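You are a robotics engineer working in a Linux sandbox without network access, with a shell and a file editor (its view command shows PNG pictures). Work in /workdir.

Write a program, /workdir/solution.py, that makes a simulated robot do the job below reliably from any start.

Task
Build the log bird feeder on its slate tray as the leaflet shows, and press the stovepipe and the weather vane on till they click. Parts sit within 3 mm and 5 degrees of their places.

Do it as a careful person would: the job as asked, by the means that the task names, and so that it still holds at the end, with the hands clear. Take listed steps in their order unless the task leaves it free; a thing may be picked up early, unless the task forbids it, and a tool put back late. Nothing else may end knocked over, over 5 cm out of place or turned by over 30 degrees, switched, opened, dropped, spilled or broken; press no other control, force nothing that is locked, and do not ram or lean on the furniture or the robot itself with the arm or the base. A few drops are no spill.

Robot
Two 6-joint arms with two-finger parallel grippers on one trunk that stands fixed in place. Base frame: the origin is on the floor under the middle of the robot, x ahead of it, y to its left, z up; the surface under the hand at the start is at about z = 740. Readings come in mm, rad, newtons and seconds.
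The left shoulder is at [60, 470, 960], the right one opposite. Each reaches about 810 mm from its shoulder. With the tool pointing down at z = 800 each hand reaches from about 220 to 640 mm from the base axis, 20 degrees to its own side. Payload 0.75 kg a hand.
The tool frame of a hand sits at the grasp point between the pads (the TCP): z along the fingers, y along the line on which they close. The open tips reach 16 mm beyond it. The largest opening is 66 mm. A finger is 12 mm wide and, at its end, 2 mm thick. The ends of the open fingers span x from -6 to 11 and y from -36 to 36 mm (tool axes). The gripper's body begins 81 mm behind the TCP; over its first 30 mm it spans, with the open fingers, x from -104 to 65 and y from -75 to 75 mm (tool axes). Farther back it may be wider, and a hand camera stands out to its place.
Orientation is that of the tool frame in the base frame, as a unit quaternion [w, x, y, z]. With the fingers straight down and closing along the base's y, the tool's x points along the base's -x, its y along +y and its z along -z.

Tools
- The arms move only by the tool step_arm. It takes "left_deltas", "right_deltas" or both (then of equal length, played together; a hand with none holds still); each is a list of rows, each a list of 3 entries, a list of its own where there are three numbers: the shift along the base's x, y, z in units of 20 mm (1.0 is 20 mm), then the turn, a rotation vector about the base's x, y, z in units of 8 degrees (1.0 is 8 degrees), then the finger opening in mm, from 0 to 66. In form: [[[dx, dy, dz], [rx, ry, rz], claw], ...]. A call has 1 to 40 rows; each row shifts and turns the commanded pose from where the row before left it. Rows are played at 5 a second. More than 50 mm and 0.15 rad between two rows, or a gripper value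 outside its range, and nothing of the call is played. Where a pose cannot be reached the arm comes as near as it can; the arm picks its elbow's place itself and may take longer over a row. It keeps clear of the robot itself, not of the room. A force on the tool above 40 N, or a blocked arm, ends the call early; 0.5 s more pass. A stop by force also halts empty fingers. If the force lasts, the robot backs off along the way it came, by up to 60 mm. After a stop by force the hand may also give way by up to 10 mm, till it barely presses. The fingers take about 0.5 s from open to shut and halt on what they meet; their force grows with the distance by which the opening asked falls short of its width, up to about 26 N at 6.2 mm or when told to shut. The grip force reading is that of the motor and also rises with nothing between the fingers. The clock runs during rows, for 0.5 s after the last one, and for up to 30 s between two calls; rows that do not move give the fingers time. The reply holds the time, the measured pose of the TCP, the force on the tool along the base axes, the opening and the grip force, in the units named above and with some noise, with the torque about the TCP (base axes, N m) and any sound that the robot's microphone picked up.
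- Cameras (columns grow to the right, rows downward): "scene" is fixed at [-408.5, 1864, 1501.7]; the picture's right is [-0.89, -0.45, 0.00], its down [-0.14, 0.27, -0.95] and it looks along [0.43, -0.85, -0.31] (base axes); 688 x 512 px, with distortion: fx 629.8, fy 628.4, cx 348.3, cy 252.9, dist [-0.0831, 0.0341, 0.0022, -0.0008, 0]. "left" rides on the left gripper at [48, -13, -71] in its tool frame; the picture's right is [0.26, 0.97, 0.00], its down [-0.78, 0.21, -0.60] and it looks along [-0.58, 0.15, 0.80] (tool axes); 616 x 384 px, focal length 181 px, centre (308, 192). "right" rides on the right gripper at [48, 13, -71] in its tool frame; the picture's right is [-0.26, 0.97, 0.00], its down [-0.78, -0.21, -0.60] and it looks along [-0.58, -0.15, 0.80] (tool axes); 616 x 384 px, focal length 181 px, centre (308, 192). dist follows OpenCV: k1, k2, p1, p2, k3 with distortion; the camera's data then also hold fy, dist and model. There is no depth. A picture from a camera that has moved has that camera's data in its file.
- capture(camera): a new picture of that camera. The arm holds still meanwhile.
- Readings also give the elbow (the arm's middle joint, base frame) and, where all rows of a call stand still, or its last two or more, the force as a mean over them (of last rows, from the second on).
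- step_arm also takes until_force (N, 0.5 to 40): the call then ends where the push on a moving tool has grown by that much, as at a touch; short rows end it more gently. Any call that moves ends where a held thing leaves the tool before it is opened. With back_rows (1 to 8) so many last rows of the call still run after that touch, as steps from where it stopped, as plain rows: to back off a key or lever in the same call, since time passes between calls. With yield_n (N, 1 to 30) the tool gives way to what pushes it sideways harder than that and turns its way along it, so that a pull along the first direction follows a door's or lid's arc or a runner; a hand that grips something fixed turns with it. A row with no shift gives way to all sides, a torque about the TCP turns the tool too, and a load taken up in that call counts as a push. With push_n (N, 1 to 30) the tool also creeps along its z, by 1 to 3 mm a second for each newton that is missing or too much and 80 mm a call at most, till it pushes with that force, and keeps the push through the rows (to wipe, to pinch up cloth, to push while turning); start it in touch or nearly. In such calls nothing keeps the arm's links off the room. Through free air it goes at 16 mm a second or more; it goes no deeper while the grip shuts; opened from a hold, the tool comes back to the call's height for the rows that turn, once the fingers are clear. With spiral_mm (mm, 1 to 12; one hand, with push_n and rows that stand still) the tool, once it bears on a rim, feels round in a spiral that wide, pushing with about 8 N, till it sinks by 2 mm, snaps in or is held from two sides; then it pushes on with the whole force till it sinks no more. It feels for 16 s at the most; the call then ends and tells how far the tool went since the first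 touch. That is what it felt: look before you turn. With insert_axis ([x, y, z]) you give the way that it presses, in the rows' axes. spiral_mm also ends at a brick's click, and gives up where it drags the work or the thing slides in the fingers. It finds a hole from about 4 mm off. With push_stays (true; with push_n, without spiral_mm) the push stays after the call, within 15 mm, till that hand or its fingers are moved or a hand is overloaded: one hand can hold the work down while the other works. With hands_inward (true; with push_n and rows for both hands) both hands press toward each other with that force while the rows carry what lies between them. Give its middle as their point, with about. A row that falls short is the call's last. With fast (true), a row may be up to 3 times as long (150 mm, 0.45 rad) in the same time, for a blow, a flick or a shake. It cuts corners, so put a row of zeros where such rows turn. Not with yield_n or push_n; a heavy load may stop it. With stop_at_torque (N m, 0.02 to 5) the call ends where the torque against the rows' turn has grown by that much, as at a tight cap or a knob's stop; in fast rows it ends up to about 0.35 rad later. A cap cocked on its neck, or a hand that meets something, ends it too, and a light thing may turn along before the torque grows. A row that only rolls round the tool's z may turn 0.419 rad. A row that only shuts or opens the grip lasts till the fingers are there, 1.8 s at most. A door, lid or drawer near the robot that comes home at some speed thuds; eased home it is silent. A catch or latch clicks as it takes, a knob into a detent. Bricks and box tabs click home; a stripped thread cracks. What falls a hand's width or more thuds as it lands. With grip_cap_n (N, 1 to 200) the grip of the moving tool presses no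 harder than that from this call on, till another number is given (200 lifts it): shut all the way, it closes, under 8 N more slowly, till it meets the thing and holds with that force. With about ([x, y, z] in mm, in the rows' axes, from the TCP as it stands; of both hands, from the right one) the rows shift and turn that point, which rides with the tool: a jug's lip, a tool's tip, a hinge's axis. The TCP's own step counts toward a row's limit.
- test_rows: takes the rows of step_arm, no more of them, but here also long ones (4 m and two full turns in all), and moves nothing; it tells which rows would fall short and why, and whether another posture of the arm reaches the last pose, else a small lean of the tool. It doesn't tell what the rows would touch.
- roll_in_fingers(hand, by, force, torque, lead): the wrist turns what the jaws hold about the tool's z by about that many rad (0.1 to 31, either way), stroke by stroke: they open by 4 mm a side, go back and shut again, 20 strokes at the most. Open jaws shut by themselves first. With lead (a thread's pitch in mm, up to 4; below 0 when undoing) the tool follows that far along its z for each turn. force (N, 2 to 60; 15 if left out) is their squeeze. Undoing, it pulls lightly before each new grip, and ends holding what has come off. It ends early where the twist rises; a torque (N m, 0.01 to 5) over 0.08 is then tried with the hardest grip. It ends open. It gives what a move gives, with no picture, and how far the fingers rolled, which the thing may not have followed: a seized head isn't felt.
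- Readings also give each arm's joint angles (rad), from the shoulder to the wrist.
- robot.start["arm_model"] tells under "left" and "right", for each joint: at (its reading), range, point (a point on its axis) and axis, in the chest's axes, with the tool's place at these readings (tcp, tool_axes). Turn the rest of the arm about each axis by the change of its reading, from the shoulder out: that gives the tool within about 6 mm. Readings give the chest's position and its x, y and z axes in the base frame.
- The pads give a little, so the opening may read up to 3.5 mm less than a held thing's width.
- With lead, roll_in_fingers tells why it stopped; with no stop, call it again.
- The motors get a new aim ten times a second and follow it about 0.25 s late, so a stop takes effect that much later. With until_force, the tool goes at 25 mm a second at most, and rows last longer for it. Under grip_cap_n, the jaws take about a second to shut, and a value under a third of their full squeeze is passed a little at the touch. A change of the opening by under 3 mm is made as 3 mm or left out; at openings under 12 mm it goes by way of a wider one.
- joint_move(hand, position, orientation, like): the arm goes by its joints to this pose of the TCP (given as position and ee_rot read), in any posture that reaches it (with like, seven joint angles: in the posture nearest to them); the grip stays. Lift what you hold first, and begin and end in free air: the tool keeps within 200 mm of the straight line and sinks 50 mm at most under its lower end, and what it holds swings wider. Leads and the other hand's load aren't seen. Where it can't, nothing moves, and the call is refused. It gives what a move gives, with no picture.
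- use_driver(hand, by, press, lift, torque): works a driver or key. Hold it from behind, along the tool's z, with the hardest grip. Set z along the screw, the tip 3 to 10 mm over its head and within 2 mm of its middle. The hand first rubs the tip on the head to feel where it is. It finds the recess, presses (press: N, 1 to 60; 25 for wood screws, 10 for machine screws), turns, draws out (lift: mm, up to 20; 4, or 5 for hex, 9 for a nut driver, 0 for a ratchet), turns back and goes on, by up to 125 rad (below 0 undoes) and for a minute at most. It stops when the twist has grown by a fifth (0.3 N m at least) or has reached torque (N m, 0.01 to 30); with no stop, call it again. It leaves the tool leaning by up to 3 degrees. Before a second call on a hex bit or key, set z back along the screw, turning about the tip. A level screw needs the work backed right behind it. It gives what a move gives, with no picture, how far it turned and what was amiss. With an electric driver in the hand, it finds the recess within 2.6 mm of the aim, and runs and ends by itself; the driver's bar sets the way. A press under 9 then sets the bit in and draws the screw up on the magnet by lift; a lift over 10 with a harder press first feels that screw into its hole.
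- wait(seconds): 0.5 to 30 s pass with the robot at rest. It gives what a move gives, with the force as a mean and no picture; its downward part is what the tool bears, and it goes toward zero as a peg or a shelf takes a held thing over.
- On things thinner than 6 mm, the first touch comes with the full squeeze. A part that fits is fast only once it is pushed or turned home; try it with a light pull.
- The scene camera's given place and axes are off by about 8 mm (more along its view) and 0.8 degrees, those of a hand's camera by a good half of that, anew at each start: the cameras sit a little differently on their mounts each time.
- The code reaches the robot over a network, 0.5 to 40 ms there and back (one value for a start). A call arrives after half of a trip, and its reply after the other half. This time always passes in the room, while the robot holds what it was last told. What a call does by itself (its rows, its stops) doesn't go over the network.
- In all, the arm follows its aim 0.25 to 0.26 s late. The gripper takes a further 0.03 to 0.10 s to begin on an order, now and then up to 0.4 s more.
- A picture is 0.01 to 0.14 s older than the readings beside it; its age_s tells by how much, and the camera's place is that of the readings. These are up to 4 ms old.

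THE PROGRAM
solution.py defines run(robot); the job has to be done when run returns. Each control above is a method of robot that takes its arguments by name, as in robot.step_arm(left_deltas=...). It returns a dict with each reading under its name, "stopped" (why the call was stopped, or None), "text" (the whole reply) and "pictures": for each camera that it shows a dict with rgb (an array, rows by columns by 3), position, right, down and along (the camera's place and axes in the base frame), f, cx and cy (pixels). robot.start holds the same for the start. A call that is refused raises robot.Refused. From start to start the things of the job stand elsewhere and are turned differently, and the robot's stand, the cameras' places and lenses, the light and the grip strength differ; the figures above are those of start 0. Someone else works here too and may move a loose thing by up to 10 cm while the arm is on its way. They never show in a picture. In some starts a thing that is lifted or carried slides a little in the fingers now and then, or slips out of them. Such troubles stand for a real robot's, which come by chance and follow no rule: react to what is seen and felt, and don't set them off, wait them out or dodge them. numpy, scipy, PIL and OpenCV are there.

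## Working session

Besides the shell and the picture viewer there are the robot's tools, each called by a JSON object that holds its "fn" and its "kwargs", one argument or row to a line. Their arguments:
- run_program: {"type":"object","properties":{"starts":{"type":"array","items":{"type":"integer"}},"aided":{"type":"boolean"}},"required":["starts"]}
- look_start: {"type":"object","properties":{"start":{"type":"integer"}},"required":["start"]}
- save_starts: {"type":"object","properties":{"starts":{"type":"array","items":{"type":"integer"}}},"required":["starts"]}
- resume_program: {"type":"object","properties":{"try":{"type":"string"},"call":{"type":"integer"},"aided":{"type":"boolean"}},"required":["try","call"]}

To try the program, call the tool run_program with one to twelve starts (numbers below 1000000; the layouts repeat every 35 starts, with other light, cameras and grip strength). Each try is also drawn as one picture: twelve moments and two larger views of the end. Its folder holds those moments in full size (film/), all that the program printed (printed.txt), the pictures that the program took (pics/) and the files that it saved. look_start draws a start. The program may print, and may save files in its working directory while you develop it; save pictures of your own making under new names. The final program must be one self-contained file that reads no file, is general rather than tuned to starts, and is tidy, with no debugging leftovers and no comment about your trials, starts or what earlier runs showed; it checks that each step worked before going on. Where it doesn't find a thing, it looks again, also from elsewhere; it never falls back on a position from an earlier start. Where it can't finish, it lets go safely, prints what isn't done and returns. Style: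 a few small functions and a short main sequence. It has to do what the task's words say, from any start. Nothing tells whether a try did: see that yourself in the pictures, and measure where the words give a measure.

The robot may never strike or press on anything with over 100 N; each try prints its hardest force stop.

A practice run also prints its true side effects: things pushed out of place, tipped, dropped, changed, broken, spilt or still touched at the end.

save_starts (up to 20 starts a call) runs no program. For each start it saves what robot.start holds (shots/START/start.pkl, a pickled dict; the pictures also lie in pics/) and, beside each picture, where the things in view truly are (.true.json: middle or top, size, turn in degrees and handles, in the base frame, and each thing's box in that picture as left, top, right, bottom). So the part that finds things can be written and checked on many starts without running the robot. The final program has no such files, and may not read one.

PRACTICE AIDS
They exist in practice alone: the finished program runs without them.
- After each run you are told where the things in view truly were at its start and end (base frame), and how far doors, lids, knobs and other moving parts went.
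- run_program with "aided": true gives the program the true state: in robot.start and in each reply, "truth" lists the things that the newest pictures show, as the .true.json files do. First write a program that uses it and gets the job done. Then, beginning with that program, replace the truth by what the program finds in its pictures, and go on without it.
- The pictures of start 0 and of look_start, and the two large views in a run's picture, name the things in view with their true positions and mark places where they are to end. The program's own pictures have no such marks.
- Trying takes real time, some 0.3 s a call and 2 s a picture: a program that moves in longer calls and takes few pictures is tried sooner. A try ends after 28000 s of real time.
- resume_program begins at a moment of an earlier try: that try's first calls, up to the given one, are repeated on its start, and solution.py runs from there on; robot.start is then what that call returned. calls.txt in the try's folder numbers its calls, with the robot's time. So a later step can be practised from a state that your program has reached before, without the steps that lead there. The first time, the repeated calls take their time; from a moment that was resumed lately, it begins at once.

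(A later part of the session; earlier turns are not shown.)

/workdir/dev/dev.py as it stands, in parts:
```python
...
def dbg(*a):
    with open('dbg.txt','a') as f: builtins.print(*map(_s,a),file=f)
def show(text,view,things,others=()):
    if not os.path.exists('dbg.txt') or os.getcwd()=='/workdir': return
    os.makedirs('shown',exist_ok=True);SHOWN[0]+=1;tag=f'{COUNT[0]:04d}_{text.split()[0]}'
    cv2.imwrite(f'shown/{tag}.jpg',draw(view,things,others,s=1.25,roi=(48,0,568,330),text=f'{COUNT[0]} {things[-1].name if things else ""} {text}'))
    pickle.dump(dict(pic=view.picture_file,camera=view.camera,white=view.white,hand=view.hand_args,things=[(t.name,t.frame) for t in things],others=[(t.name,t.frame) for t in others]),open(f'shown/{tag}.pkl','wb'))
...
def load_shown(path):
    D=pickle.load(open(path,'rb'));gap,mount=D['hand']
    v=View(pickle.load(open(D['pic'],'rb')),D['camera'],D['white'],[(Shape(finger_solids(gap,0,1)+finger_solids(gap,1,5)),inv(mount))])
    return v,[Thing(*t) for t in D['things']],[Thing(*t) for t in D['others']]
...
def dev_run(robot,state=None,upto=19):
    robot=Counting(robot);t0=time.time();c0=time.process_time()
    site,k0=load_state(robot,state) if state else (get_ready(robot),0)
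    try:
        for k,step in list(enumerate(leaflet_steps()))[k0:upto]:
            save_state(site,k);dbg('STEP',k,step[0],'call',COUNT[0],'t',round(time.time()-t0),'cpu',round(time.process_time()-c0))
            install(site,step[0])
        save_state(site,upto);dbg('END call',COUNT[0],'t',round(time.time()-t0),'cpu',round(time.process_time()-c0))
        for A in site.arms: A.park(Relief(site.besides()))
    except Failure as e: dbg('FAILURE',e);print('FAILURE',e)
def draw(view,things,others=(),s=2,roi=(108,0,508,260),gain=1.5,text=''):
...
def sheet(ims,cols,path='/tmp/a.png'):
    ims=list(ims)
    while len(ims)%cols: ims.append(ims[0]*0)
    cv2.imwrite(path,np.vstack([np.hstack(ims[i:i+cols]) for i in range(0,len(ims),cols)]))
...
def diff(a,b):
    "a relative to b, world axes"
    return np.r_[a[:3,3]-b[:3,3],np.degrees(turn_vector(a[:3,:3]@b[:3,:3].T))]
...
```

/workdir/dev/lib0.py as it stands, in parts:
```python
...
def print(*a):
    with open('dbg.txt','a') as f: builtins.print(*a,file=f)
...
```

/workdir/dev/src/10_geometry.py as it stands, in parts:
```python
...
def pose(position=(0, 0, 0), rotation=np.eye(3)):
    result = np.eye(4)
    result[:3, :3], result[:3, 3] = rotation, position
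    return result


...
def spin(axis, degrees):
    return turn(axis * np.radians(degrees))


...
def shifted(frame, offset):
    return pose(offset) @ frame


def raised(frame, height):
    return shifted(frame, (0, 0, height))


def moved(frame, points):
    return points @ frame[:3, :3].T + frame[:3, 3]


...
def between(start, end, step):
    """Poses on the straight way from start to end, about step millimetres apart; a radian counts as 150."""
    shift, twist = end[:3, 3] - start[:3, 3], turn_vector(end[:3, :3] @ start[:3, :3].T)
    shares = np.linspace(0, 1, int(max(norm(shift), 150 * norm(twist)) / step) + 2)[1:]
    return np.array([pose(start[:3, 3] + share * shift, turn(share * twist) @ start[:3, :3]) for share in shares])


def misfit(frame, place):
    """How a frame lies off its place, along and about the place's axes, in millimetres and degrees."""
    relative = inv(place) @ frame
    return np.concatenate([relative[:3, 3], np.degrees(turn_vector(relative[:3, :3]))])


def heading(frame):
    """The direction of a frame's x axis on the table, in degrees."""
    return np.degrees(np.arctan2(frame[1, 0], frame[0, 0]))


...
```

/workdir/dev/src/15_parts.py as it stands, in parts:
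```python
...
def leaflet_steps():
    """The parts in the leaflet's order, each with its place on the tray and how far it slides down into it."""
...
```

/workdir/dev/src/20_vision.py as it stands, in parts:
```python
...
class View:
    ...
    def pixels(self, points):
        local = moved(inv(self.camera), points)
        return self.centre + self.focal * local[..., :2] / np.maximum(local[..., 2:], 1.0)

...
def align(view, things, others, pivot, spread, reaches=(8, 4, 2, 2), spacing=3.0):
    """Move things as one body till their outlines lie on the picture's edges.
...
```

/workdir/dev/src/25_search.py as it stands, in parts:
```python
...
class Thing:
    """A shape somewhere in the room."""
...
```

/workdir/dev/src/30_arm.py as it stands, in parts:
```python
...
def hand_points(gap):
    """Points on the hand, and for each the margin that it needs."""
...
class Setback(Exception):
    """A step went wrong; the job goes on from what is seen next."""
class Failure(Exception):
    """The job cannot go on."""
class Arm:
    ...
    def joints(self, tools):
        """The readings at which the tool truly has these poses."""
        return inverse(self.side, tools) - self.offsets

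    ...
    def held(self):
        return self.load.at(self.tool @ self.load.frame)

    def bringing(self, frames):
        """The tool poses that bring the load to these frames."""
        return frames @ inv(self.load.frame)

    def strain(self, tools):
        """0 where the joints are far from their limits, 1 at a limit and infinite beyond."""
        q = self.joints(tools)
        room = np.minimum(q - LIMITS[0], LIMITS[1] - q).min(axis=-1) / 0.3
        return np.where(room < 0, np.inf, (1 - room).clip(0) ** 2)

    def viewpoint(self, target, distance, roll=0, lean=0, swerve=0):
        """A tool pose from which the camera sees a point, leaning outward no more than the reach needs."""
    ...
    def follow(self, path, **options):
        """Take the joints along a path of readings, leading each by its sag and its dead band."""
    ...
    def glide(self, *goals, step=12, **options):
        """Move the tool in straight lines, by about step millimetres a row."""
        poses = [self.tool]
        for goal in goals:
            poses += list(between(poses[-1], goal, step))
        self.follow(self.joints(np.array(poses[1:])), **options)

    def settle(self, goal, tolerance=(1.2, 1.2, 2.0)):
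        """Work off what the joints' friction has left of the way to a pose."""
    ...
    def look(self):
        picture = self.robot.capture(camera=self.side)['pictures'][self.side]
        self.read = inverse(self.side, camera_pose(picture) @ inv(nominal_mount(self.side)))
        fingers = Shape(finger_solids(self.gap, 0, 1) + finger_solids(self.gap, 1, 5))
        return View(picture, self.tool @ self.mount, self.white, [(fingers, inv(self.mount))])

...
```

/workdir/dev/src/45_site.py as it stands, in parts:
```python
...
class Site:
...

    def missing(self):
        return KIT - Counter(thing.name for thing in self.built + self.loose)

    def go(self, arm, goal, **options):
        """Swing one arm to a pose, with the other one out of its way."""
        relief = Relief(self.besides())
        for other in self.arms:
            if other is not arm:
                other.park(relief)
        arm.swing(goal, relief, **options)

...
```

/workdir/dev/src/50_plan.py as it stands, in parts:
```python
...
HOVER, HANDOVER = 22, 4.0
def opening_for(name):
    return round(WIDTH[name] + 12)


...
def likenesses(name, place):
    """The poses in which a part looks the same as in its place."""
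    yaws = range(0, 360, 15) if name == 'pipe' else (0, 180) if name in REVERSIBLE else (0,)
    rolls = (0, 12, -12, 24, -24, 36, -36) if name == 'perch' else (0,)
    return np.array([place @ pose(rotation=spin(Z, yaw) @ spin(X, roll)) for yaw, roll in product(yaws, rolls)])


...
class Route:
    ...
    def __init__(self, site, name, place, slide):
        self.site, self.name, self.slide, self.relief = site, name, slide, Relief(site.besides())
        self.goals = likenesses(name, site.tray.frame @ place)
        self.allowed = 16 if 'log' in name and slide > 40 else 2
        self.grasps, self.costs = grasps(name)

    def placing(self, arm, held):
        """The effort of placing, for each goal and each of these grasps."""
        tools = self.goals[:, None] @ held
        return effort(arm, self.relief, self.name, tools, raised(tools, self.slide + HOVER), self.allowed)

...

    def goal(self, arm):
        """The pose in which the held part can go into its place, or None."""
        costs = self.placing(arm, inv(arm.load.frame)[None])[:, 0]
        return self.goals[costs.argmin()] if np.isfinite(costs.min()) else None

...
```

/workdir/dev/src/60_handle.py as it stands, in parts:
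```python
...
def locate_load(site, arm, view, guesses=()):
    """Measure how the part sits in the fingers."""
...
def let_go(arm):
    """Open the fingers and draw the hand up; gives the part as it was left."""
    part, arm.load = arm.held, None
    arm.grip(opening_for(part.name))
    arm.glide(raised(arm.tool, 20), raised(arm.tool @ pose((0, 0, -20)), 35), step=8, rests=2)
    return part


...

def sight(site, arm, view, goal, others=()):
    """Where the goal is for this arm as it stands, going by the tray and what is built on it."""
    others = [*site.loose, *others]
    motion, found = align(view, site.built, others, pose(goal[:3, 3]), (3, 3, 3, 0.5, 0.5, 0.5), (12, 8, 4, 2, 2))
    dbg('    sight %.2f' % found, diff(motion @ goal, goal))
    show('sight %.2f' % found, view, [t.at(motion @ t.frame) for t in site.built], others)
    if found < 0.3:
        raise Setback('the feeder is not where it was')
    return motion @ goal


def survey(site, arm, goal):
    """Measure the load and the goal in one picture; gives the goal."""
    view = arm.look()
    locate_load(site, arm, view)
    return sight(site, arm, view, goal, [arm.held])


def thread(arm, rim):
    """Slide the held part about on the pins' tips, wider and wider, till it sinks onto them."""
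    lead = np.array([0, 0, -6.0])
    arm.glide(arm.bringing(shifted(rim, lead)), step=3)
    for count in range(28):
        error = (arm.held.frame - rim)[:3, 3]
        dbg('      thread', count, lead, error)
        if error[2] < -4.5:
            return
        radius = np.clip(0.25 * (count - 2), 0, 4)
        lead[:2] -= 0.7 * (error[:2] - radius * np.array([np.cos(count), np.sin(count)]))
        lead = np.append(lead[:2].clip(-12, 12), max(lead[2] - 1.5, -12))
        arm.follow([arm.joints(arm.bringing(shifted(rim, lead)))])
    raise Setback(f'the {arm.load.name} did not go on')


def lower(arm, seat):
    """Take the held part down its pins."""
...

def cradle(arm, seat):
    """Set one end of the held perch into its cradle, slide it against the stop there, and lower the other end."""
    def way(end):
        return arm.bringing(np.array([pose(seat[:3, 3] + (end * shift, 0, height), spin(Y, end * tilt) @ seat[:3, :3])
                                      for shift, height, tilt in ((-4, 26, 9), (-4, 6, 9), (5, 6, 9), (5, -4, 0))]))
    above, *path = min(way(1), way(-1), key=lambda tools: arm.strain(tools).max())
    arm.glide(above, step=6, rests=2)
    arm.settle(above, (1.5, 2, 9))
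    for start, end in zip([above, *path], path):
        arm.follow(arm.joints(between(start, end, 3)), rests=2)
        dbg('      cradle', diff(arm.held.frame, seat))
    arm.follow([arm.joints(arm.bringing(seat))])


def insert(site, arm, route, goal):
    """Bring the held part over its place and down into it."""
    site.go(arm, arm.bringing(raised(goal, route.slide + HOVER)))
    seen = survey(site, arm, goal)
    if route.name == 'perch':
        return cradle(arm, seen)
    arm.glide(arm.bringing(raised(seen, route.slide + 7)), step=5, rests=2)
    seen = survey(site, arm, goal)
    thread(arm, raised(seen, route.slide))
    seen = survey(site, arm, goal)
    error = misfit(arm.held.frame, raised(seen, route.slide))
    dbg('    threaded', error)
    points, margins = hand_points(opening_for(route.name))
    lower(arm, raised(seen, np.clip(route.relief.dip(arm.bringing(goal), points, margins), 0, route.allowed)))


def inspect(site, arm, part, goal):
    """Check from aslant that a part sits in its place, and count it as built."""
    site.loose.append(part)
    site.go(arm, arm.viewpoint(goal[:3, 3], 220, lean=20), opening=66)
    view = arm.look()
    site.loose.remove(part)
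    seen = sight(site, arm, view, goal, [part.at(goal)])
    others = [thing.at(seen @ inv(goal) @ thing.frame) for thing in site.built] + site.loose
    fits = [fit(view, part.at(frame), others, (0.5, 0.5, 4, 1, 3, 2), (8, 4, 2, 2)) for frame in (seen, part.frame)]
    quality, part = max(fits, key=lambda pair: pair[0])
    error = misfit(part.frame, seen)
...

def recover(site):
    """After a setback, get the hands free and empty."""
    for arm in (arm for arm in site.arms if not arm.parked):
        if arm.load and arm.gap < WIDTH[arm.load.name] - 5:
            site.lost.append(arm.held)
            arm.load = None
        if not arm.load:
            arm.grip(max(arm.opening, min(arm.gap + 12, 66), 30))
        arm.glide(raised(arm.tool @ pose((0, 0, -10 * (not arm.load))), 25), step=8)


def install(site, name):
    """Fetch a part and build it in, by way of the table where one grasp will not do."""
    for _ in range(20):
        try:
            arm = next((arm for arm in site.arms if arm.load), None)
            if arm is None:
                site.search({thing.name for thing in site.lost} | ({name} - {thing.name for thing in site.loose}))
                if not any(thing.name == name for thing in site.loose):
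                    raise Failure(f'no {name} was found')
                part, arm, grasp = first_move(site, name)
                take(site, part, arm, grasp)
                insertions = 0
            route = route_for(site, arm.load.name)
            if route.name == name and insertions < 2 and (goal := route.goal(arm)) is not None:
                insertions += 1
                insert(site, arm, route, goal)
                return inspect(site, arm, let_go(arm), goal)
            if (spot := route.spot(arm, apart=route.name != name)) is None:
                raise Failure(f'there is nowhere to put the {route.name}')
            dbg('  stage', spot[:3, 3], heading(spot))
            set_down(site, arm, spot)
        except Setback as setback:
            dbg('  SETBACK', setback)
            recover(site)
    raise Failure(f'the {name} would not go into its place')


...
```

```bash
cd /workdir/runs/019_start0; cut -c1-150 dbg.txt | grep -v 'settle' | head -150
```

```text
STEP 0 perch call 64 t 0 cpu 0
  start perch [340.2 -11.4 745.3] right cost 0.4 grasp 0.1 direct
    look 0.88 [6.4 -1.0 -2.3 -0.1 0.0 0.9]
    gap 11.00 [0.2 0.2 -0.8 0.2 -0.0 -0.1]
    load (0.79 0.78) [-0.0 -0.4 -0.0 0.2 -0.0 -0.5]
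    load (0.57) [0.3 -0.1 -0.0 0.1 -0.0 0.1]
    sight 0.89 [0.8 0.1 -0.1 -0.3 -0.0 0.0]
      cradle [-4.6 0.0 7.7 0.4 8.7 0.3]
      cradle [-3.0 1.6 3.5 -0.5 9.8 0.5]
      cradle [0.6 2.4 3.1 0.3 0.2 -0.3]
    sight 0.76 [4.1 1.8 -0.1 -0.0 0.1 1.1]
    inspect (0.83 0.84) [-4.0 0.8 6.3 0.0 0.7 -1.9]
  SETBACK the perch does not sit in its place
  start perch [502.1 -93.1 782.2] right cost 0.5 grasp 0.0 direct
    look 0.88 [-0.9 -0.7 2.4 0.1 -0.1 0.3]
    gap 11.00 [1.0 0.4 -1.1 -0.3 -0.1 0.0]
    load (0.75 0.75) [0.1 0.8 0.0 -0.5 -0.0 0.4]
    load (0.82) [0.1 -0.1 0.0 -0.3 -0.0 0.0]
    sight 0.92 [4.4 0.9 -0.1 -0.4 -0.1 1.1]
      cradle [2.8 -0.3 8.2 -0.0 -9.4 0.2]
      cradle [-2.9 -1.1 8.9 0.2 -9.5 -0.4]
      cradle [-2.3 -1.7 3.2 0.1 -0.6 -0.3]
    sight 0.75 [3.9 0.9 -0.1 0.1 -0.0 1.1]
    inspect (0.87 0.80) [0.1 0.3 1.5 0.0 2.7 0.8]
STEP 1 perch call 104 t 61 cpu 3
  start perch [644.7 -117.9 744.0] left cost inf grasp 0.0 direct
  start perch [644.7 -117.9 744.0] right cost 10.4 grasp 4.2 staged
  start green gable [590.5 -195.0 751.2] right cost 6.8 grasp 0.2 staged
    look 0.75 [0.3 0.0 0.1 0.0 0.2 0.1]
    gap 11.00 [-1.0 -0.1 1.1 -0.2 -0.2 -0.0]
    load (0.81 0.81) [0.4 -0.2 -0.7 -0.9 -0.1 -0.1]
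  stage [338.7 -140.8 751.8] -169.18
    load (0.84) [-0.0 0.0 -0.1 0.0 0.0 -0.0]
  start perch [644.7 -117.9 744.0] right cost 11.7 grasp 4.1 staged
    look 0.53 [-2.9 0.9 -0.7 -0.0 0.7 -1.0]
    gap 12.80 [-1.7 -3.2 -0.7 1.5 -0.5 -0.0]
    load (0.44 0.26) [0.6 3.1 -0.0 24.8 -0.2 -6.0]
  stage [296.9 4.3 746.0] 111.02
    load (0.39) [0.4 0.1 0.0 -0.0 0.0 0.1]
  start perch [296.5 3.1 746.0] left cost 0.0 grasp 0.0 direct
    look 0.85 [-1.7 3.2 -2.9 0.2 0.4 -0.8]
    gap 11.00 [-0.8 2.3 0.6 -0.3 0.0 0.1]
    load (0.67 0.49) [0.7 2.9 0.0 -0.4 -0.0 0.1]
    load (0.68) [0.0 0.1 -0.0 -0.0 0.0 -1.2]
    sight 0.86 [-0.1 0.6 -0.4 -0.0 -0.4 1.3]
      cradle [4.1 0.2 7.3 -0.2 -8.8 0.3]
      cradle [-0.3 0.2 10.3 -0.1 -9.8 0.2]
      cradle [-1.4 0.7 3.2 -0.1 -0.8 0.5]
    sight 0.90 [-1.0 1.2 0.2 0.0 -0.2 1.4]
    inspect (0.96 0.92) [-0.1 0.5 1.6 -0.2 -3.4 0.4]
STEP 2 long log call 150 t 139 cpu 6
  start long log [489.9 363.5 751.4] left cost 7.7 grasp 2.3 direct
    look 0.82 [1.1 2.0 -2.7 0.1 0.3 -0.0]
    gap 22.60 [0.4 0.5 -0.3 0.0 -0.0 0.0]
    load (0.68 0.67) [-0.2 0.7 -0.5 0.0 0.6 0.6]
    load (0.93) [0.0 0.5 0.2 1.3 -0.0 -1.8]
    sight 0.93 [1.6 2.1 -0.9 -0.2 -0.1 1.5]
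    load (0.81) [0.0 0.0 0.0 -0.0 0.0 -0.1]
    sight 0.89 [1.6 1.9 -0.8 -0.1 -0.1 1.5]
      thread 0 [0.0 0.0 -6.0] [-0.9 0.0 -1.2]
      thread 1 [0.6 -0.0 -7.5] [1.9 0.6 -2.1]
      thread 2 [-0.7 -0.4 -9.0] [2.2 0.4 -2.2]
      thread 3 [-2.3 -0.7 -10.5] [2.2 0.5 -2.1]
      thread 4 [-4.0 -1.0 -12.0] [2.2 0.5 -2.2]
      thread 5 [-5.7 -1.6 -12.0] [2.1 0.6 -2.1]
      thread 6 [-7.1 -2.5 -12.0] [0.3 1.6 -10.9]
    load (0.82) [-0.3 0.0 -0.1 -0.0 1.1 -0.3]
    sight 0.90 [1.6 1.9 -1.1 -0.1 -0.2 1.4]
    threaded [-0.8 -0.0 -10.7 0.9 1.0 1.2]
      lower [1.1 1.7 45.2 0.2 0.1 0.4]
      lower [1.3 1.2 21.7 0.1 -0.2 0.5]
      lower [0.9 1.2 -3.1 0.4 0.0 0.4]
    sight 0.90 [1.2 1.3 -0.9 -0.1 -0.1 1.5]
    inspect (0.81 0.67) [0.4 0.1 1.8 0.0 0.3 -0.1]
STEP 3 long log call 176 t 184 cpu 8
  start long log [314.1 351.2 751.4] left cost 5.3 grasp 1.1 direct
    look 0.93 [1.2 0.7 -0.9 -0.0 0.1 0.1]
    gap 22.60 [0.9 -0.4 1.6 -0.0 -0.2 -0.0]
    load (0.93 0.93) [1.7 -0.4 0.2 0.4 -0.4 0.5]
    load (0.91) [-0.0 0.1 0.2 1.2 0.1 0.5]
    sight 0.77 [2.1 -0.1 -0.4 0.1 0.5 0.8]
    load (0.90) [-0.0 0.0 -0.0 0.6 0.0 0.2]
    sight 0.71 [2.4 -0.7 -1.3 0.0 0.5 0.9]
      thread 0 [0.0 0.0 -6.0] [0.5 -0.6 -0.6]
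      thread 1 [-0.3 0.4 -7.5] [0.9 -0.5 -0.7]
      thread 2 [-1.0 0.8 -9.0] [1.1 -0.4 -0.9]
      thread 3 [-1.8 1.1 -10.5] [1.1 -0.4 -1.0]
      thread 4 [-2.7 1.3 -12.0] [1.0 -0.4 -1.0]
      thread 5 [-3.6 1.3 -12.0] [0.9 -0.4 -1.0]
      thread 6 [-4.1 1.1 -12.0] [1.0 -0.4 -1.1]
      thread 7 [-4.1 1.2 -12.0] [0.8 -0.3 -1.1]
      thread 8 [-4.0 2.0 -12.0] [0.9 -0.3 -1.1]
      thread 9 [-4.8 3.2 -12.0] [-1.2 1.4 -10.3]
    load (0.88) [0.3 0.0 -0.2 0.3 -1.0 -0.2]
    sight 0.67 [3.0 -0.5 -2.8 0.4 0.5 0.7]
    threaded [-0.3 -2.2 -8.8 1.0 0.4 0.6]
      lower [-0.6 -0.6 36.8 0.3 0.2 0.2]
      lower [-0.9 0.3 10.1 0.4 0.5 0.1]
      lower [-0.6 -0.3 -2.1 0.1 0.6 0.1]
    sight 0.76 [1.1 -0.5 -0.0 0.0 -0.0 1.5]
    inspect (0.89 0.41) [0.7 -0.4 -0.8 -0.7 0.0 0.2]
STEP 4 short log call 208 t 233 cpu 11
  start short log [317.3 79.9 749.5] right cost 1.4 grasp 0.2 direct
    look 0.98 [-0.9 0.6 0.1 -0.0 0.0 -0.1]
    gap 22.60 [-0.5 -0.4 0.9 0.1 -0.2 0.1]
    load (0.96 0.95) [0.3 -0.4 -0.3 0.7 0.0 0.4]
    load (0.86) [-0.0 -0.0 0.0 -0.2 0.0 -0.1]
    sight 0.77 [2.4 0.9 -0.6 -0.1 -0.0 1.0]
    load (0.85) [0.0 -0.0 0.0 -0.1 -0.0 -0.1]
    sight 0.80 [2.2 0.9 -0.3 -0.1 0.1 1.1]
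      thread 0 [0.0 0.0 -6.0] [0.6 -1.2 -6.6]
    load (0.88) [-0.1 -0.0 0.0 -0.3 0.2 -0.1]
    sight 0.72 [2.6 0.9 -0.3 -0.1 0.1 1.1]
    threaded [-0.8 -1.1 -6.6 -0.2 -0.4 0.1]
      lower [-0.1 -1.1 42.7 0.3 -0.3 -0.1]
      lower [1.0 -0.2 18.6 0.6 -0.2 -0.2]
      lower [0.3 -0.4 -1.5 0.1 -0.2 -0.3]
    sight 0.81 [1.9 0.9 0.1 0.1 -0.1 1.3]
    inspect (0.82 0.83) [0.0 0.2 -0.4 -0.1 -0.1 -0.4]
STEP 5 short log call 230 t 280 cpu 14
  start short log [337.5 232.7 750.3] left cost 1.2 grasp 0.2 direct
    look 0.99 [-0.4 0.2 0.2 0.1 -0.2 0.1]
    gap 22.60 [-0.1 -0.4 0.7 -0.0 -0.3 -0.1]
    load (0.94 0.94) [-0.0 -0.5 -0.6 -2.3 0.6 -1.0]
    load (0.98) [0.2 -0.0 -0.1 1.0 -0.4 0.6]
    sight 0.80 [0.6 1.1 -1.6 -0.6 0.5 0.9]
    load (0.97) [0.0 0.0 0.0 0.4 -0.1 0.2]
    sight 0.85 [0.9 0.8 -1.6 -0.5 0.3 0.9]
      thread 0 [0.0 0.0 -6.0] [-0.5 -3.3 1.0]
      thread 1 [0.4 2.3 -7.5] [-1.1 -2.6 1.5]
      thread 2 [1.1 4.1 -9.0] [-0.6 -2.3 0.7]
      thread 3 [1.5 5.7 -10.5] [-0.5 -2.3 0.7]
      thread 4 [1.7 7.3 -12.0] [-0.3 -2.4 0.6]
      thread 5 [1.7 8.8 -12.0] [-0.3 -2.3 0.6]
      thread 6 [2.0 9.9 -12.0] [-0.3 -2.2 0.5]
      thread 7 [2.9 11.2 -12.0] [-0.2 -2.2 0.5]
      thread 8 [3.7 12.0 -12.0] [-0.2 -2.1 0.6]
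      thread 9 [3.7 12.0 -12.0] [-0.1 1.9 -7.8]
    load (0.95) [-0.1 0.2 -0.4 0.4 0.2 -0.4]
    sight 0.84 [0.5 0.9 -0.7 -0.1 0.4 1.1]
    threaded [0.7 -0.8 -8.2 1.5 0.8 0.2]
      lower [1.2 0.1 39.3 -0.0 0.2 0.4]
      lower [0.8 0.3 15.3 0.2 -0.3 0.4]
      lower [0.0 0.1 -1.9 -0.0 -0.4 0.5]
    sight 0.91 [-0.2 0.6 1.0 0.5 0.2 1.3]
    inspect (0.94 0.86) [0.5 0.3 -0.7 0.0 -0.4 -0.5]
END call 261 t 340 cpu 17
```

```bash
cd /workdir; ls runs/019_start0/shown | grep 'inspect.jpg' | tr '\n' ' '; cat > /tmp/z.py <<'E'
import sys; sys.path.insert(0,'/workdir/dev')
from dev import *
def zoom(path,s=4,half=(80,60),overlay=True):
    v,T,O=load_shown(path);c=v.pixels(T[-1].heart)
    x0,y0=int(np.clip(c[0]-half[0],0,616-2*half[0])),int(np.clip(c[1]-half[1],0,384-2*half[1]))
    return draw(v,T if overlay else [],O,s=s,roi=(x0,y0,x0+2*half[0],y0+2*half[1]),gain=1.2,text=path[-18:-4])
if __name__=='__main__':
    fs=[f for p in sys.argv[2:] for f in sorted(glob.glob(f'/workdir/runs/{sys.argv[1]}/shown/*{p}*.pkl'))]
    sheet([zoom(f,s=3,half=(70,60),overlay=o) for o in (False,True) for f in fs],len(fs))
E
cp /tmp/z.py dev/z.py; python dev/z.py 019_start0 $(ls runs/019_start0/shown | grep 'inspect.jpg' | head -3 | sed 's/.jpg//')
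```

```text
0083_inspect.jpg 0104_inspect.jpg 0150_inspect.jpg 0176_inspect.jpg 0208_inspect.jpg 0230_inspect.jpg 0261_inspect.jpg 
```

View /tmp/a.png

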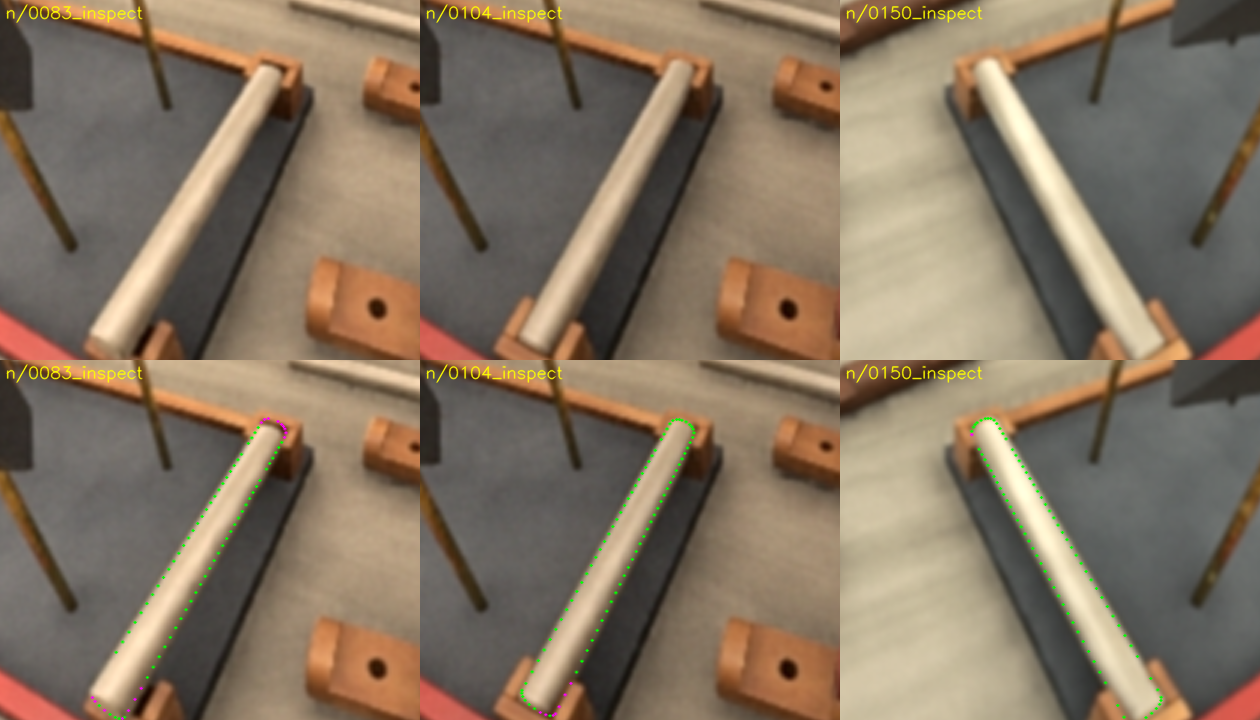

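```bash
cd /workdir; cat > /tmp/t.py <<'E'
import sys; sys.path.insert(0,'/workdir/dev')
from dev import *
for run,ks in (('019_start0',[(83,0),(104,0),(150,1),(176,2),(208,3),(230,4),(261,5)]),):
  for c,k in ks:
    v,T,O=load_shown(f'runs/{run}/shown/{c:04d}_inspect.pkl');name,place,_=list(leaflet_steps())[k]
    G=O[0].frame@place;out=[]
    for dz,p in ((0,0),(4.2,4.2),(4.2,-4.2),(8.5,0),(3,0)):
        F=G@pose((0,0,dz),spin(Y,p))
        q,t=fit(v,Thing(name,F),O,(0.2,0.1,0.02,0.02,0.02,0.1),(3,2,2));out.append(q)
    q,t=fit(v,Thing(name,G),O,(1,0.3,2,0.5,1,0.5),(8,4,2,2))
    print(c,name,np.array(out),round(q,2),misfit(t.frame,G))
E
python /tmp/t.py
```

```text
83 perch [0.33 0.83 0.44 0.61 0.49] 0.76 [-0.36  0.21  4.06  0.01  0.92 -0.53]
104 perch [0.9  0.79 0.64 0.55 0.7 ] 0.9 [-0.02  0.01  0.91 -0.   -0.02  0.18]
150 perch [0.93 0.65 0.62 0.4  0.88] 0.93 [0.6  0.08 1.44 0.02 0.23 0.08]
176 long log [0.69 0.58 0.55 0.23 0.78] 0.78 [-0.17 -0.2   1.56  0.02 -0.11 -0.16]
208 long log [0.82 0.38 0.42 0.41 0.29] 0.84 [-0.27  0.94  0.36  0.07 -0.04  0.12]
230 short log [0.81 0.32 0.48 0.25 0.64] 0.82 [-0.43  0.05  0.08 -0.01  0.37 -0.04]
261 short log [0.94 0.37 0.42 0.21 0.52] 0.94 [-0.72 -0.1  -0.32  0.01  0.17 -0.2 ]
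```

```bash
cd /workdir/dev; cat > ed.py <<'E'
import os
os.chdir('/workdir/dev/src')
def sub(f,a,b,n=1):
    s=open(f).read(); assert a in s,(f,a); open(f,'w').write(s.replace(a,b) if n==0 else s.replace(a,b,n))
def cut(f,a,b,new):
    s=open(f).read(); i=s.index(a); j=s.index(b,i) if b else len(s); open(f,'w').write(s[:i]+new+s[j:])
E
python - <<'E'
from ed import *
sub('45_site.py','''    def missing(self):''','''    def feeder(self, tray):
        """The tray and what is built on it, as they stand when the tray has this frame."""
        return [thing.at(tray @ inv(self.tray.frame) @ thing.frame) for thing in self.built]

    def sight(self, view, tray, point, others):
        """The tray's frame as a camera sees it around a point on it, or None; the map follows it."""
        motion, found = align(view, self.feeder(tray), [*self.loose, *others], tray @ pose(point),
                              (3, 3, 3, 0.5, 0.5, 0.7), (12, 8, 4, 2, 2))
        dbg('    sight %.2f' % found, diff(motion @ tray @ pose(point), tray @ pose(point)))
        show('sight %.2f' % found, view, self.feeder(motion @ tray), [*self.loose, *others])
        if found < 0.35:
            return None
        tray = motion @ tray
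        level = pose((*tray[:2, 3], self.tray.frame[2, 3]), spin(Z, heading(tray)))
        if abs(misfit(level, self.tray.frame)).max() > 1.5:
            self.built = self.feeder(level)
        return tray

    def missing(self):''')
f='50_plan.py'
sub(f,"self.goals = likenesses(name, site.tray.frame @ place)","self.places = likenesses(name, place)")
sub(f,"for each goal and each","for each likeness of the place and each")
sub(f,"tools = self.goals[:, None] @ held","tools = self.site.tray.frame @ self.places[:, None] @ held")
sub(f,'''    def goal(self, arm):
        """The pose in which the held part can go into its place, or None."""''','''    def place(self, arm):
        """The pose on the tray in which the held part can go into its place, or None."""''')
sub(f,"return self.goals[costs","return self.places[costs")
f='60_handle.py'
cut(f,'def sight(','def thread(','''def survey(site, arm, tray, place):
    """Measure the load and the tray in one picture; gives the tray's frame, or None."""
    view = arm.look()
    locate_load(site, arm, view)
    return site.sight(view, tray, place[:3, 3], [arm.held])


''')
cut(f,'def cradle(','def recover(','''def cradle(arm, seat):
    """Dip one end of the held perch into its cradle, slide it against the stop there, and lower the other end."""
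    def way(end):
        return arm.bringing(np.array([pose(seat[:3, 3] + (end * shift, 0, height), spin(Y, end * tilt) @ seat[:3, :3])
                                      for shift, height, tilt in ((-4, 26, 9), (-4, 13, 9), (4, 12, 9), (3, -3, 0))]))
    above, *path = min(way(1), way(-1), key=lambda tools: arm.strain(tools).max())
    arm.glide(above, path[0], step=4, rests=2)
    arm.settle(path[0], (2, 2, 2))
    for start, end in zip(path, path[1:]):
        arm.follow(arm.joints(between(start, end, 2.5)), rests=2)
        dbg('      cradle', diff(arm.held.frame, seat))


def insert(site, arm, route, place):
    """Bring the held part over its place and down into it."""
    aside = 120 * SIGN[arm.side] * (route.name == 'roof')
    site.go(arm, arm.bringing(site.tray.frame @ shifted(place, (0, aside, route.slide + HOVER))))
    if (tray := survey(site, arm, site.tray.frame, place)) is None:
        raise Setback('the feeder is not where it was')
    if route.name == 'perch':
        return cradle(arm, tray @ place)
    rim = raised(place, route.slide)
    if aside:
        site.go(arm, arm.bringing(tray @ raised(rim, HOVER)))
    arm.glide(arm.bringing(tray @ raised(rim, 7)), step=5, rests=2)
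    tray = next(frame for frame in (survey(site, arm, tray, place), tray) if frame is not None)
    thread(arm, tray @ rim)
    tray = next(frame for frame in (survey(site, arm, tray, place), tray) if frame is not None)
    dbg('    threaded', misfit(arm.held.frame, tray @ rim))
    points, margins = hand_points(opening_for(route.name))
    drop = np.clip(route.relief.dip(arm.bringing(site.tray.frame @ place), points, margins), 0, route.allowed)
    lower(arm, tray @ raised(place, drop))


def inspect(site, arm, part, place):
    """Check from aslant that a part sits in its place rather than above it, and count it as built."""
    site.loose.append(part)
    site.go(arm, arm.viewpoint(moved(site.tray.frame, place[:3, 3]), 220, lean=20), opening=66)
    view = arm.look()
    site.loose.remove(part)
    tray = site.sight(view, site.tray.frame, place[:3, 3], [part])
    if tray is None:
        raise Failure('the feeder is out of sight')
    others = site.feeder(tray) + site.loose
    frames = [tray @ place @ pose((0, 0, z), spin(Y, tilt)) for z, tilt in ((0, 0), (4.2, 4.2), (4.2, -4.2), (8.5, 0))]
    seated, *wrong = [fit(view, part.at(frame), others, (0.2, 0.2, 0.03, 0.02, 0.02, 0.1), (3, 2, 2)) for frame in frames]
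    wrong.append(fit(view, part, others, (3, 3, 4, 3, 3, 3)))
    quality, part = max(wrong, key=lambda pair: pair[0])
    dbg('    inspect', [q for q, _ in [seated, *wrong]], misfit(seated[1].frame, frames[0]), misfit(wrong[-1][1].frame, frames[0]))
    show('inspect %.2f' % seated[0], view, [seated[1]], others)
    if seated[0] > max(0.4, 0.85 * quality):
        return site.built.append(part.at(site.tray.frame @ inv(tray) @ seated[1].frame))
    (site.loose if quality > 0.35 else site.lost).append(part)
    raise Setback(f'the {part.name} does not sit in its place')


''')
sub(f,'''(goal := route.goal(arm)) is not None:
                insertions += 1
                insert(site, arm, route, goal)
                return inspect(site, arm, let_go(arm), goal)''','''(place := route.place(arm)) is not None:
                insertions += 1
                insert(site, arm, route, place)
                return inspect(site, arm, let_go(arm), place)''')
sub('../dev.py',"    except Failure as e:","    except Failure as e:")
E
cd /workdir; cat > solution.py <<'E'
import sys; sys.path.insert(0,'/workdir/dev')
from dev import *
def run(robot):
    dev_run(robot, upto=17)
E
```

```text
(no output)
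```

{"fn": "run_program", "kwargs": {
  "starts": [0,15,10,3]
}}

```text
start 0: the program ran to its end; ended at 640 s after 325 calls; force stops 0; side effects: feeder perch1 is still touched; picture: runs/020_start0/film.png
truly, at the start (base frame, mm): birch perch middle [348.0, -11.0, 746.0], turned -175.0 degrees; birch perch middle [645.0, -123.0, 746.0], turned -91.0 degrees; long log middle [316.0, 353.0, 752.0], turned -72.0 degrees; long log middle [388.0, 350.0, 752.0], turned -94.0 degrees; short log middle [340.0, 234.0, 752.0], turned 178.0 degrees; short log middle [319.0, 80.0, 752.0], turned 108.0 degrees; long log middle [437.0, 363.0, 752.0], turned -95.0 degrees; long log middle [491.0, 365.0, 752.0], turned -92.0 degrees; short log middle [436.0, 204.0, 752.0], turned -90.0 degrees; short log middle [518.0, 217.0, 752.0], turned -47.0 degrees; long log middle [562.0, 489.0, 752.0], turned -159.0 degrees; long log middle [657.0, 404.0, 752.0], turned -3.0 degrees; short log middle [647.0, 322.0, 752.0], turned -179.0 degrees; short log middle [634.0, 120.0, 752.0], turned 101.0 degrees; red gable middle [504.0, -202.0, 789.0], turned -83.0 degrees; green gable middle [593.0, -194.0, 789.0], turned -91.0 degrees
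truly, at the end (base frame, mm): birch perch middle [488.0, -90.0, 774.0], turned -175.0 degrees; birch perch middle [282.0, 2.0, 790.0], turned -84.0 degrees; long log middle [316.0, 353.0, 752.0], turned -72.0 degrees; long log middle [388.0, 350.0, 752.0], turned -94.0 degrees; short log middle [340.0, 234.0, 752.0], turned 178.0 degrees; short log middle [319.0, 80.0, 752.0], turned 108.0 degrees; long log middle [437.0, 363.0, 752.0], turned -95.0 degrees; long log middle [491.0, 365.0, 752.0], turned -92.0 degrees; short log middle [436.0, 204.0, 752.0], turned -90.0 degrees; short log middle [518.0, 217.0, 752.0], turned -47.0 degrees; long log middle [562.0, 489.0, 752.0], turned -159.0 degrees; long log middle [657.0, 404.0, 752.0], turned -3.0 degrees; short log middle [647.0, 322.0, 752.0], turned -179.0 degrees; short log middle [634.0, 120.0, 752.0], turned 101.0 degrees; red gable middle [504.0, -202.0, 789.0], turned -83.0 degrees; green gable middle [341.0, -138.0, 789.0], turned 11.0 degrees
FAILURE the perch would not go into its place

start 15: the program ran to its end; ended at 617 s after 310 calls; force stops 0; side effects: none; picture: runs/020_start15/film.png
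truly, at the start (base frame, mm): birch perch middle [249.0, -38.0, 746.0], turned -85.0 degrees; birch perch middle [282.0, -255.0, 746.0], turned 29.0 degrees; long log middle [252.0, 207.0, 752.0], turned -100.0 degrees; long log middle [314.0, 261.0, 752.0], turned -89.0 degrees; short log middle [327.0, 69.0, 752.0], turned -94.0 degrees; short log middle [316.0, -80.0, 752.0], turned 108.0 degrees; long log middle [381.0, 254.0, 752.0], turned -74.0 degrees; long log middle [441.0, 215.0, 752.0], turned -92.0 degrees; short log middle [393.0, 107.0, 752.0], turned -90.0 degrees; short log middle [442.0, 31.0, 752.0], turned -97.0 degrees; long log middle [517.0, 191.0, 752.0], turned -124.0 degrees; long log middle [633.0, 238.0, 752.0], turned -68.0 degrees; short log middle [616.0, 69.0, 752.0], turned 77.0 degrees; short log middle [535.0, 33.0, 752.0], turned -90.0 degrees; red gable middle [448.0, -403.0, 789.0], turned -69.0 degrees; green gable middle [616.0, -270.0, 789.0], turned -90.0 degrees
truly, at the end (base frame, mm): birch perch middle [458.0, -244.0, 776.0], turned -179.0 degrees; birch perch middle [452.0, -59.0, 776.0], turned -179.0 degrees; long log middle [252.0, 207.0, 752.0], turned -100.0 degrees; long log middle [314.0, 261.0, 752.0], turned -89.0 degrees; short log middle [327.0, 69.0, 752.0], turned -94.0 degrees; long log middle [381.0, 254.0, 752.0], turned -74.0 degrees; long log middle [441.0, 215.0, 752.0], turned -92.0 degrees; short log middle [393.0, 107.0, 752.0], turned -90.0 degrees; short log middle [442.0, 31.0, 752.0], turned -97.0 degrees; long log middle [517.0, 191.0, 752.0], turned -124.0 degrees; long log middle [633.0, 238.0, 752.0], turned -68.0 degrees; short log middle [616.0, 69.0, 752.0], turned 77.0 degrees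; short log middle [535.0, 33.0, 752.0], turned -90.0 degrees; red gable middle [448.0, -403.0, 789.0], turned -69.0 degrees; green gable middle [616.0, -270.0, 789.0], turned -90.0 degrees; shingled roof middle [326.0, -396.0, 773.0], turned -90.0 degrees
FAILURE the long log would not go into its place

start 10: the program ran to its end; ended at 536 s after 217 calls; force stops 0; side effects: none; picture: runs/020_start10/film.png
truly, at the start (base frame, mm): birch perch middle [311.0, -148.0, 746.0], turned 1.0 degrees; birch perch middle [586.0, -78.0, 746.0], turned 94.0 degrees; long log middle [253.0, 333.0, 752.0], turned -74.0 degrees; long log middle [322.0, 391.0, 752.0], turned -83.0 degrees; short log middle [286.0, -46.0, 752.0], turned 79.0 degrees; short log middle [341.0, 160.0, 752.0], turned 91.0 degrees; long log middle [502.0, 371.0, 752.0], turned -94.0 degrees; long log middle [389.0, 359.0, 752.0], turned -95.0 degrees; short log middle [294.0, 191.0, 752.0], turned -91.0 degrees; short log middle [397.0, 202.0, 752.0], turned -77.0 degrees; long log middle [559.0, 379.0, 752.0], turned 89.0 degrees; long log middle [763.0, 288.0, 752.0], turned 57.0 degrees; short log middle [465.0, 195.0, 752.0], turned -89.0 degrees; short log middle [587.0, 179.0, 752.0], turned -36.0 degrees; red gable middle [530.0, -227.0, 789.0], turned -85.0 degrees; green gable middle [630.0, -141.0, 789.0], turned -92.0 degrees
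truly, at the end (base frame, mm): birch perch middle [456.0, -93.0, 776.0], turned 0.0 degrees; birch perch middle [460.0, -85.0, 786.0], turned 0.0 degrees; long log middle [253.0, 333.0, 752.0], turned -74.0 degrees; long log middle [322.0, 391.0, 752.0], turned -83.0 degrees; short log middle [286.0, -46.0, 752.0], turned 79.0 degrees; short log middle [341.0, 160.0, 752.0], turned 91.0 degrees; long log middle [502.0, 371.0, 752.0], turned -94.0 degrees; long log middle [389.0, 359.0, 752.0], turned -95.0 degrees; short log middle [294.0, 191.0, 752.0], turned -91.0 degrees; short log middle [397.0, 202.0, 752.0], turned -77.0 degrees; long log middle [559.0, 379.0, 752.0], turned 89.0 degrees; long log middle [763.0, 288.0, 752.0], turned 57.0 degrees; short log middle [465.0, 195.0, 752.0], turned -89.0 degrees; short log middle [587.0, 179.0, 752.0], turned -36.0 degrees; red gable middle [530.0, -227.0, 789.0], turned -85.0 degrees; green gable middle [630.0, -141.0, 789.0], turned -92.0 degrees
FAILURE the perch would not go into its place

start 3: the program crashed; ended at 175 s after 73 calls; force stops 0; side effects: feeder perch1 is still touched; picture: runs/020_start3/film.png
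truly, at the start (base frame, mm): birch perch middle [358.0, -109.0, 746.0], turned -88.0 degrees; birch perch middle [324.0, -29.0, 746.0], turned -87.0 degrees; long log middle [268.0, 316.0, 752.0], turned -78.0 degrees; long log middle [331.0, 346.0, 752.0], turned -90.0 degrees; short log middle [247.0, -100.0, 752.0], turned -105.0 degrees; short log middle [276.0, 142.0, 752.0], turned 43.0 degrees; long log middle [392.0, 339.0, 752.0], turned -85.0 degrees; long log middle [446.0, 271.0, 752.0], turned -85.0 degrees; short log middle [380.0, 147.0, 752.0], turned -108.0 degrees; short log middle [602.0, -43.0, 752.0], turned 57.0 degrees; long log middle [498.0, 315.0, 752.0], turned -90.0 degrees; long log middle [555.0, 315.0, 752.0], turned -88.0 degrees; short log middle [713.0, 238.0, 752.0], turned -75.0 degrees; short log middle [611.0, 138.0, 752.0], turned -77.0 degrees; red gable middle [475.0, -253.0, 789.0], turned -90.0 degrees; green gable middle [613.0, -246.0, 789.0], turned -84.0 degrees
truly, at the end (base frame, mm): birch perch middle [358.0, -109.0, 746.0], turned -88.0 degrees; birch perch middle [324.0, 25.0, 815.0], turned -87.0 degrees; long log middle [268.0, 316.0, 752.0], turned -78.0 degrees; long log middle [331.0, 346.0, 752.0], turned -90.0 degrees; short log middle [247.0, -100.0, 752.0], turned -105.0 degrees; short log middle [276.0, 142.0, 752.0], turned 43.0 degrees; long log middle [392.0, 339.0, 752.0], turned -85.0 degrees; long log middle [446.0, 271.0, 752.0], turned -85.0 degrees; short log middle [380.0, 147.0, 752.0], turned -108.0 degrees; short log middle [602.0, -43.0, 752.0], turned 57.0 degrees; long log middle [498.0, 315.0, 752.0], turned -90.0 degrees; long log middle [555.0, 315.0, 752.0], turned -88.0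 degrees; short log middle [713.0, 238.0, 752.0], turned -75.0 degrees; short log middle [611.0, 138.0, 752.0], turned -77.0 degrees; red gable middle [475.0, -253.0, 789.0], turned -90.0 degrees; green gable middle [613.0, -246.0, 789.0], turned -84.0 degrees
Traceback (most recent call last):
  File "solution.py", line 4, in run
    dev_run(robot, upto=17)
    ~~~~~~~^^^^^^^^^^^^^^^^
  File "/workdir/dev/dev.py", line 55, in dev_run
    install(site,step[0])
    ~~~~~~~^^^^^^^^^^^^^^
  File "/workdir/dev/src/60_handle.py", line 184, in install
    if route.name == name and insertions < 2 and (place := route.place(arm)) is not None:
                              ^^^^^^^^^^
UnboundLocalError: cannot access local variable 'insertions' where it is not associated with a value
```

```bash
cd /workdir/runs; for r in 020_start3 020_start0; do echo == $r; sed -n '/^STEP 0/,$p' $r/dbg.txt | grep -v settle | cut -c1-140 | head -62; done
```

```text
== 020_start3
STEP 0 perch call 65 t 135 cpu 20
  start perch [322.4 -33.5 745.3] right cost 0.0 grasp 0.0 direct
    look 0.92 [0.6 -0.1 -1.9 0.1 0.1 -0.1]
    gap 11.20 [0.0 -1.9 -0.4 0.2 -0.3 0.4]
    load (0.25 0.19) [-0.2 -2.1 -0.0 0.4 -0.0 -0.5]
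  SETBACK the perch is not seen in the hand
== 020_start0
STEP 0 perch call 64 t 137 cpu 23
  start perch [680.0 -579.6 746.0] right cost 5.8 grasp 2.1 direct
    look 0.12 [-0.7 0.4 0.1 0.0 0.0 0.6]
    lost perch [680.0 -579.6 746.0]
  SETBACK the perch is not where it was
   search perch 1 ((0.25 (681.00 -588.00)))
  start perch [681.0 -587.5 745.9] right cost 5.9 grasp 2.1 direct
    look 0.19 [-0.4 -0.2 -0.1 -0.0 -0.0 -0.3]
    refound perch [738.9 -462.0 746.4] 0.44
    lost perch [681.0 -587.5 745.9]
  SETBACK the perch is not where it was
   search perch 1 ((0.17 (681.00 -588.00)))
  start perch [681.5 -587.8 745.9] right cost 5.9 grasp 2.1 direct
    look 0.07 [1.2 3.6 -0.2 0.0 0.0 3.9]
    lost perch [681.5 -587.8 745.9]
  SETBACK the perch is not where it was
   search perch 1 ()
   search perch 1 ((0.41 (741.00 -460.00)) (0.14 (682.00 -591.00)))
  start perch [740.6 -459.8 746.1] right cost 11.4 grasp 6.0 staged
    look 0.16 [1.4 3.0 -0.2 -0.0 -0.0 -0.7]
    lost perch [740.6 -459.8 746.1]
  SETBACK the perch is not where it was
   search perch 1 ()
   search perch 1 ()
   search perch 14 ((0.68 (679.00 -546.00)) (0.59 (359.00 -10.00)))
  start perch [679.0 -546.1 746.4] right cost 5.5 grasp 2.1 direct
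    look 0.07 [-0.9 -1.4 0.0 -0.0 0.0 -1.0]
    lost perch [679.0 -546.1 746.4]
  SETBACK the perch is not where it was
   search perch 1 ()
   search perch 1 ((0.44 (740.00 -428.00)))
  start perch [740.3 -427.7 746.3] right cost 11.3 grasp 6.0 staged
    look 0.08 [0.8 1.2 0.1 -0.0 0.0 -0.5]
    lost perch [740.3 -427.7 746.3]
  SETBACK the perch is not where it was
   search perch 1 ()
   search perch 1 ()
   search perch 14 ((0.25 (680.00 -581.00)) (0.62 (358.00 -10.00)))
  start perch [358.3 -9.7 745.5] right cost 0.4 grasp 0.1 direct
    look 0.65 [0.6 -0.9 -4.2 -0.1 0.0 1.0]
    gap 11.00 [2.1 0.7 -1.7 0.1 0.2 0.1]
    load (0.53 0.53) [-0.1 -0.0 -0.0 0.3 -0.0 0.1]
    load (0.43) [0.2 -0.1 -0.0 0.1 -0.0 -0.0]
    sight 0.87 [0.6 0.1 -0.2 -0.2 0.0 -0.0]
      cradle [4.3 0.0 12.0 -0.1 8.8 -0.1]
      cradle [5.6 1.2 4.8 0.3 -0.6 -0.2]
    sight 0.81 [0.6 1.6 -0.2 -0.1 0.1 0.0]
    inspect (0.41 0.66 0.37 0.58 0.72) [0.0 0.1 -0.0 -0.0 -0.0 -0.0] [4.7 -0.6 8.5 0.2 0.6 -2.0]
  SETBACK the perch does not sit in its place
  start perch [507.8 -94.7 784.1] right cost 0.9 grasp 0.0 direct
    look 0.64 [1.7 -0.4 2.0 0.0 0.2 0.3]
    gap 0.00 [2.4 -0.7 -3.3 0.1 0.6 -0.1]
  SETBACK the fingers missed the perch
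  start perch [509.5 -95.6 785.9] right cost 1.0 grasp 0.0 direct
    look 0.64 [1.4 2.2 -1.8 0.0 -0.3 -2.0]
    gap 10.70 [-0.4 -1.3 -1.0 -0.0 0.1 0.4]
    load (0.49 0.48) [0.0 -0.8 0.0 -0.6 -0.0 1.3]
    load (0.56) [0.1 -0.1 0.0 -0.3 -0.0 0.0]
    sight 0.95 [0.1 -1.4 -0.5 -0.2 -0.0 0.0]
      cradle [-3.0 2.4 15.6 0.1 -9.1 0.0]
      cradle [-3.0 1.7 0.3 0.3 -0.4 -0.1]
    sight 0.76 [0.5 1.1 -0.3 -0.1 0.2 0.1]
```

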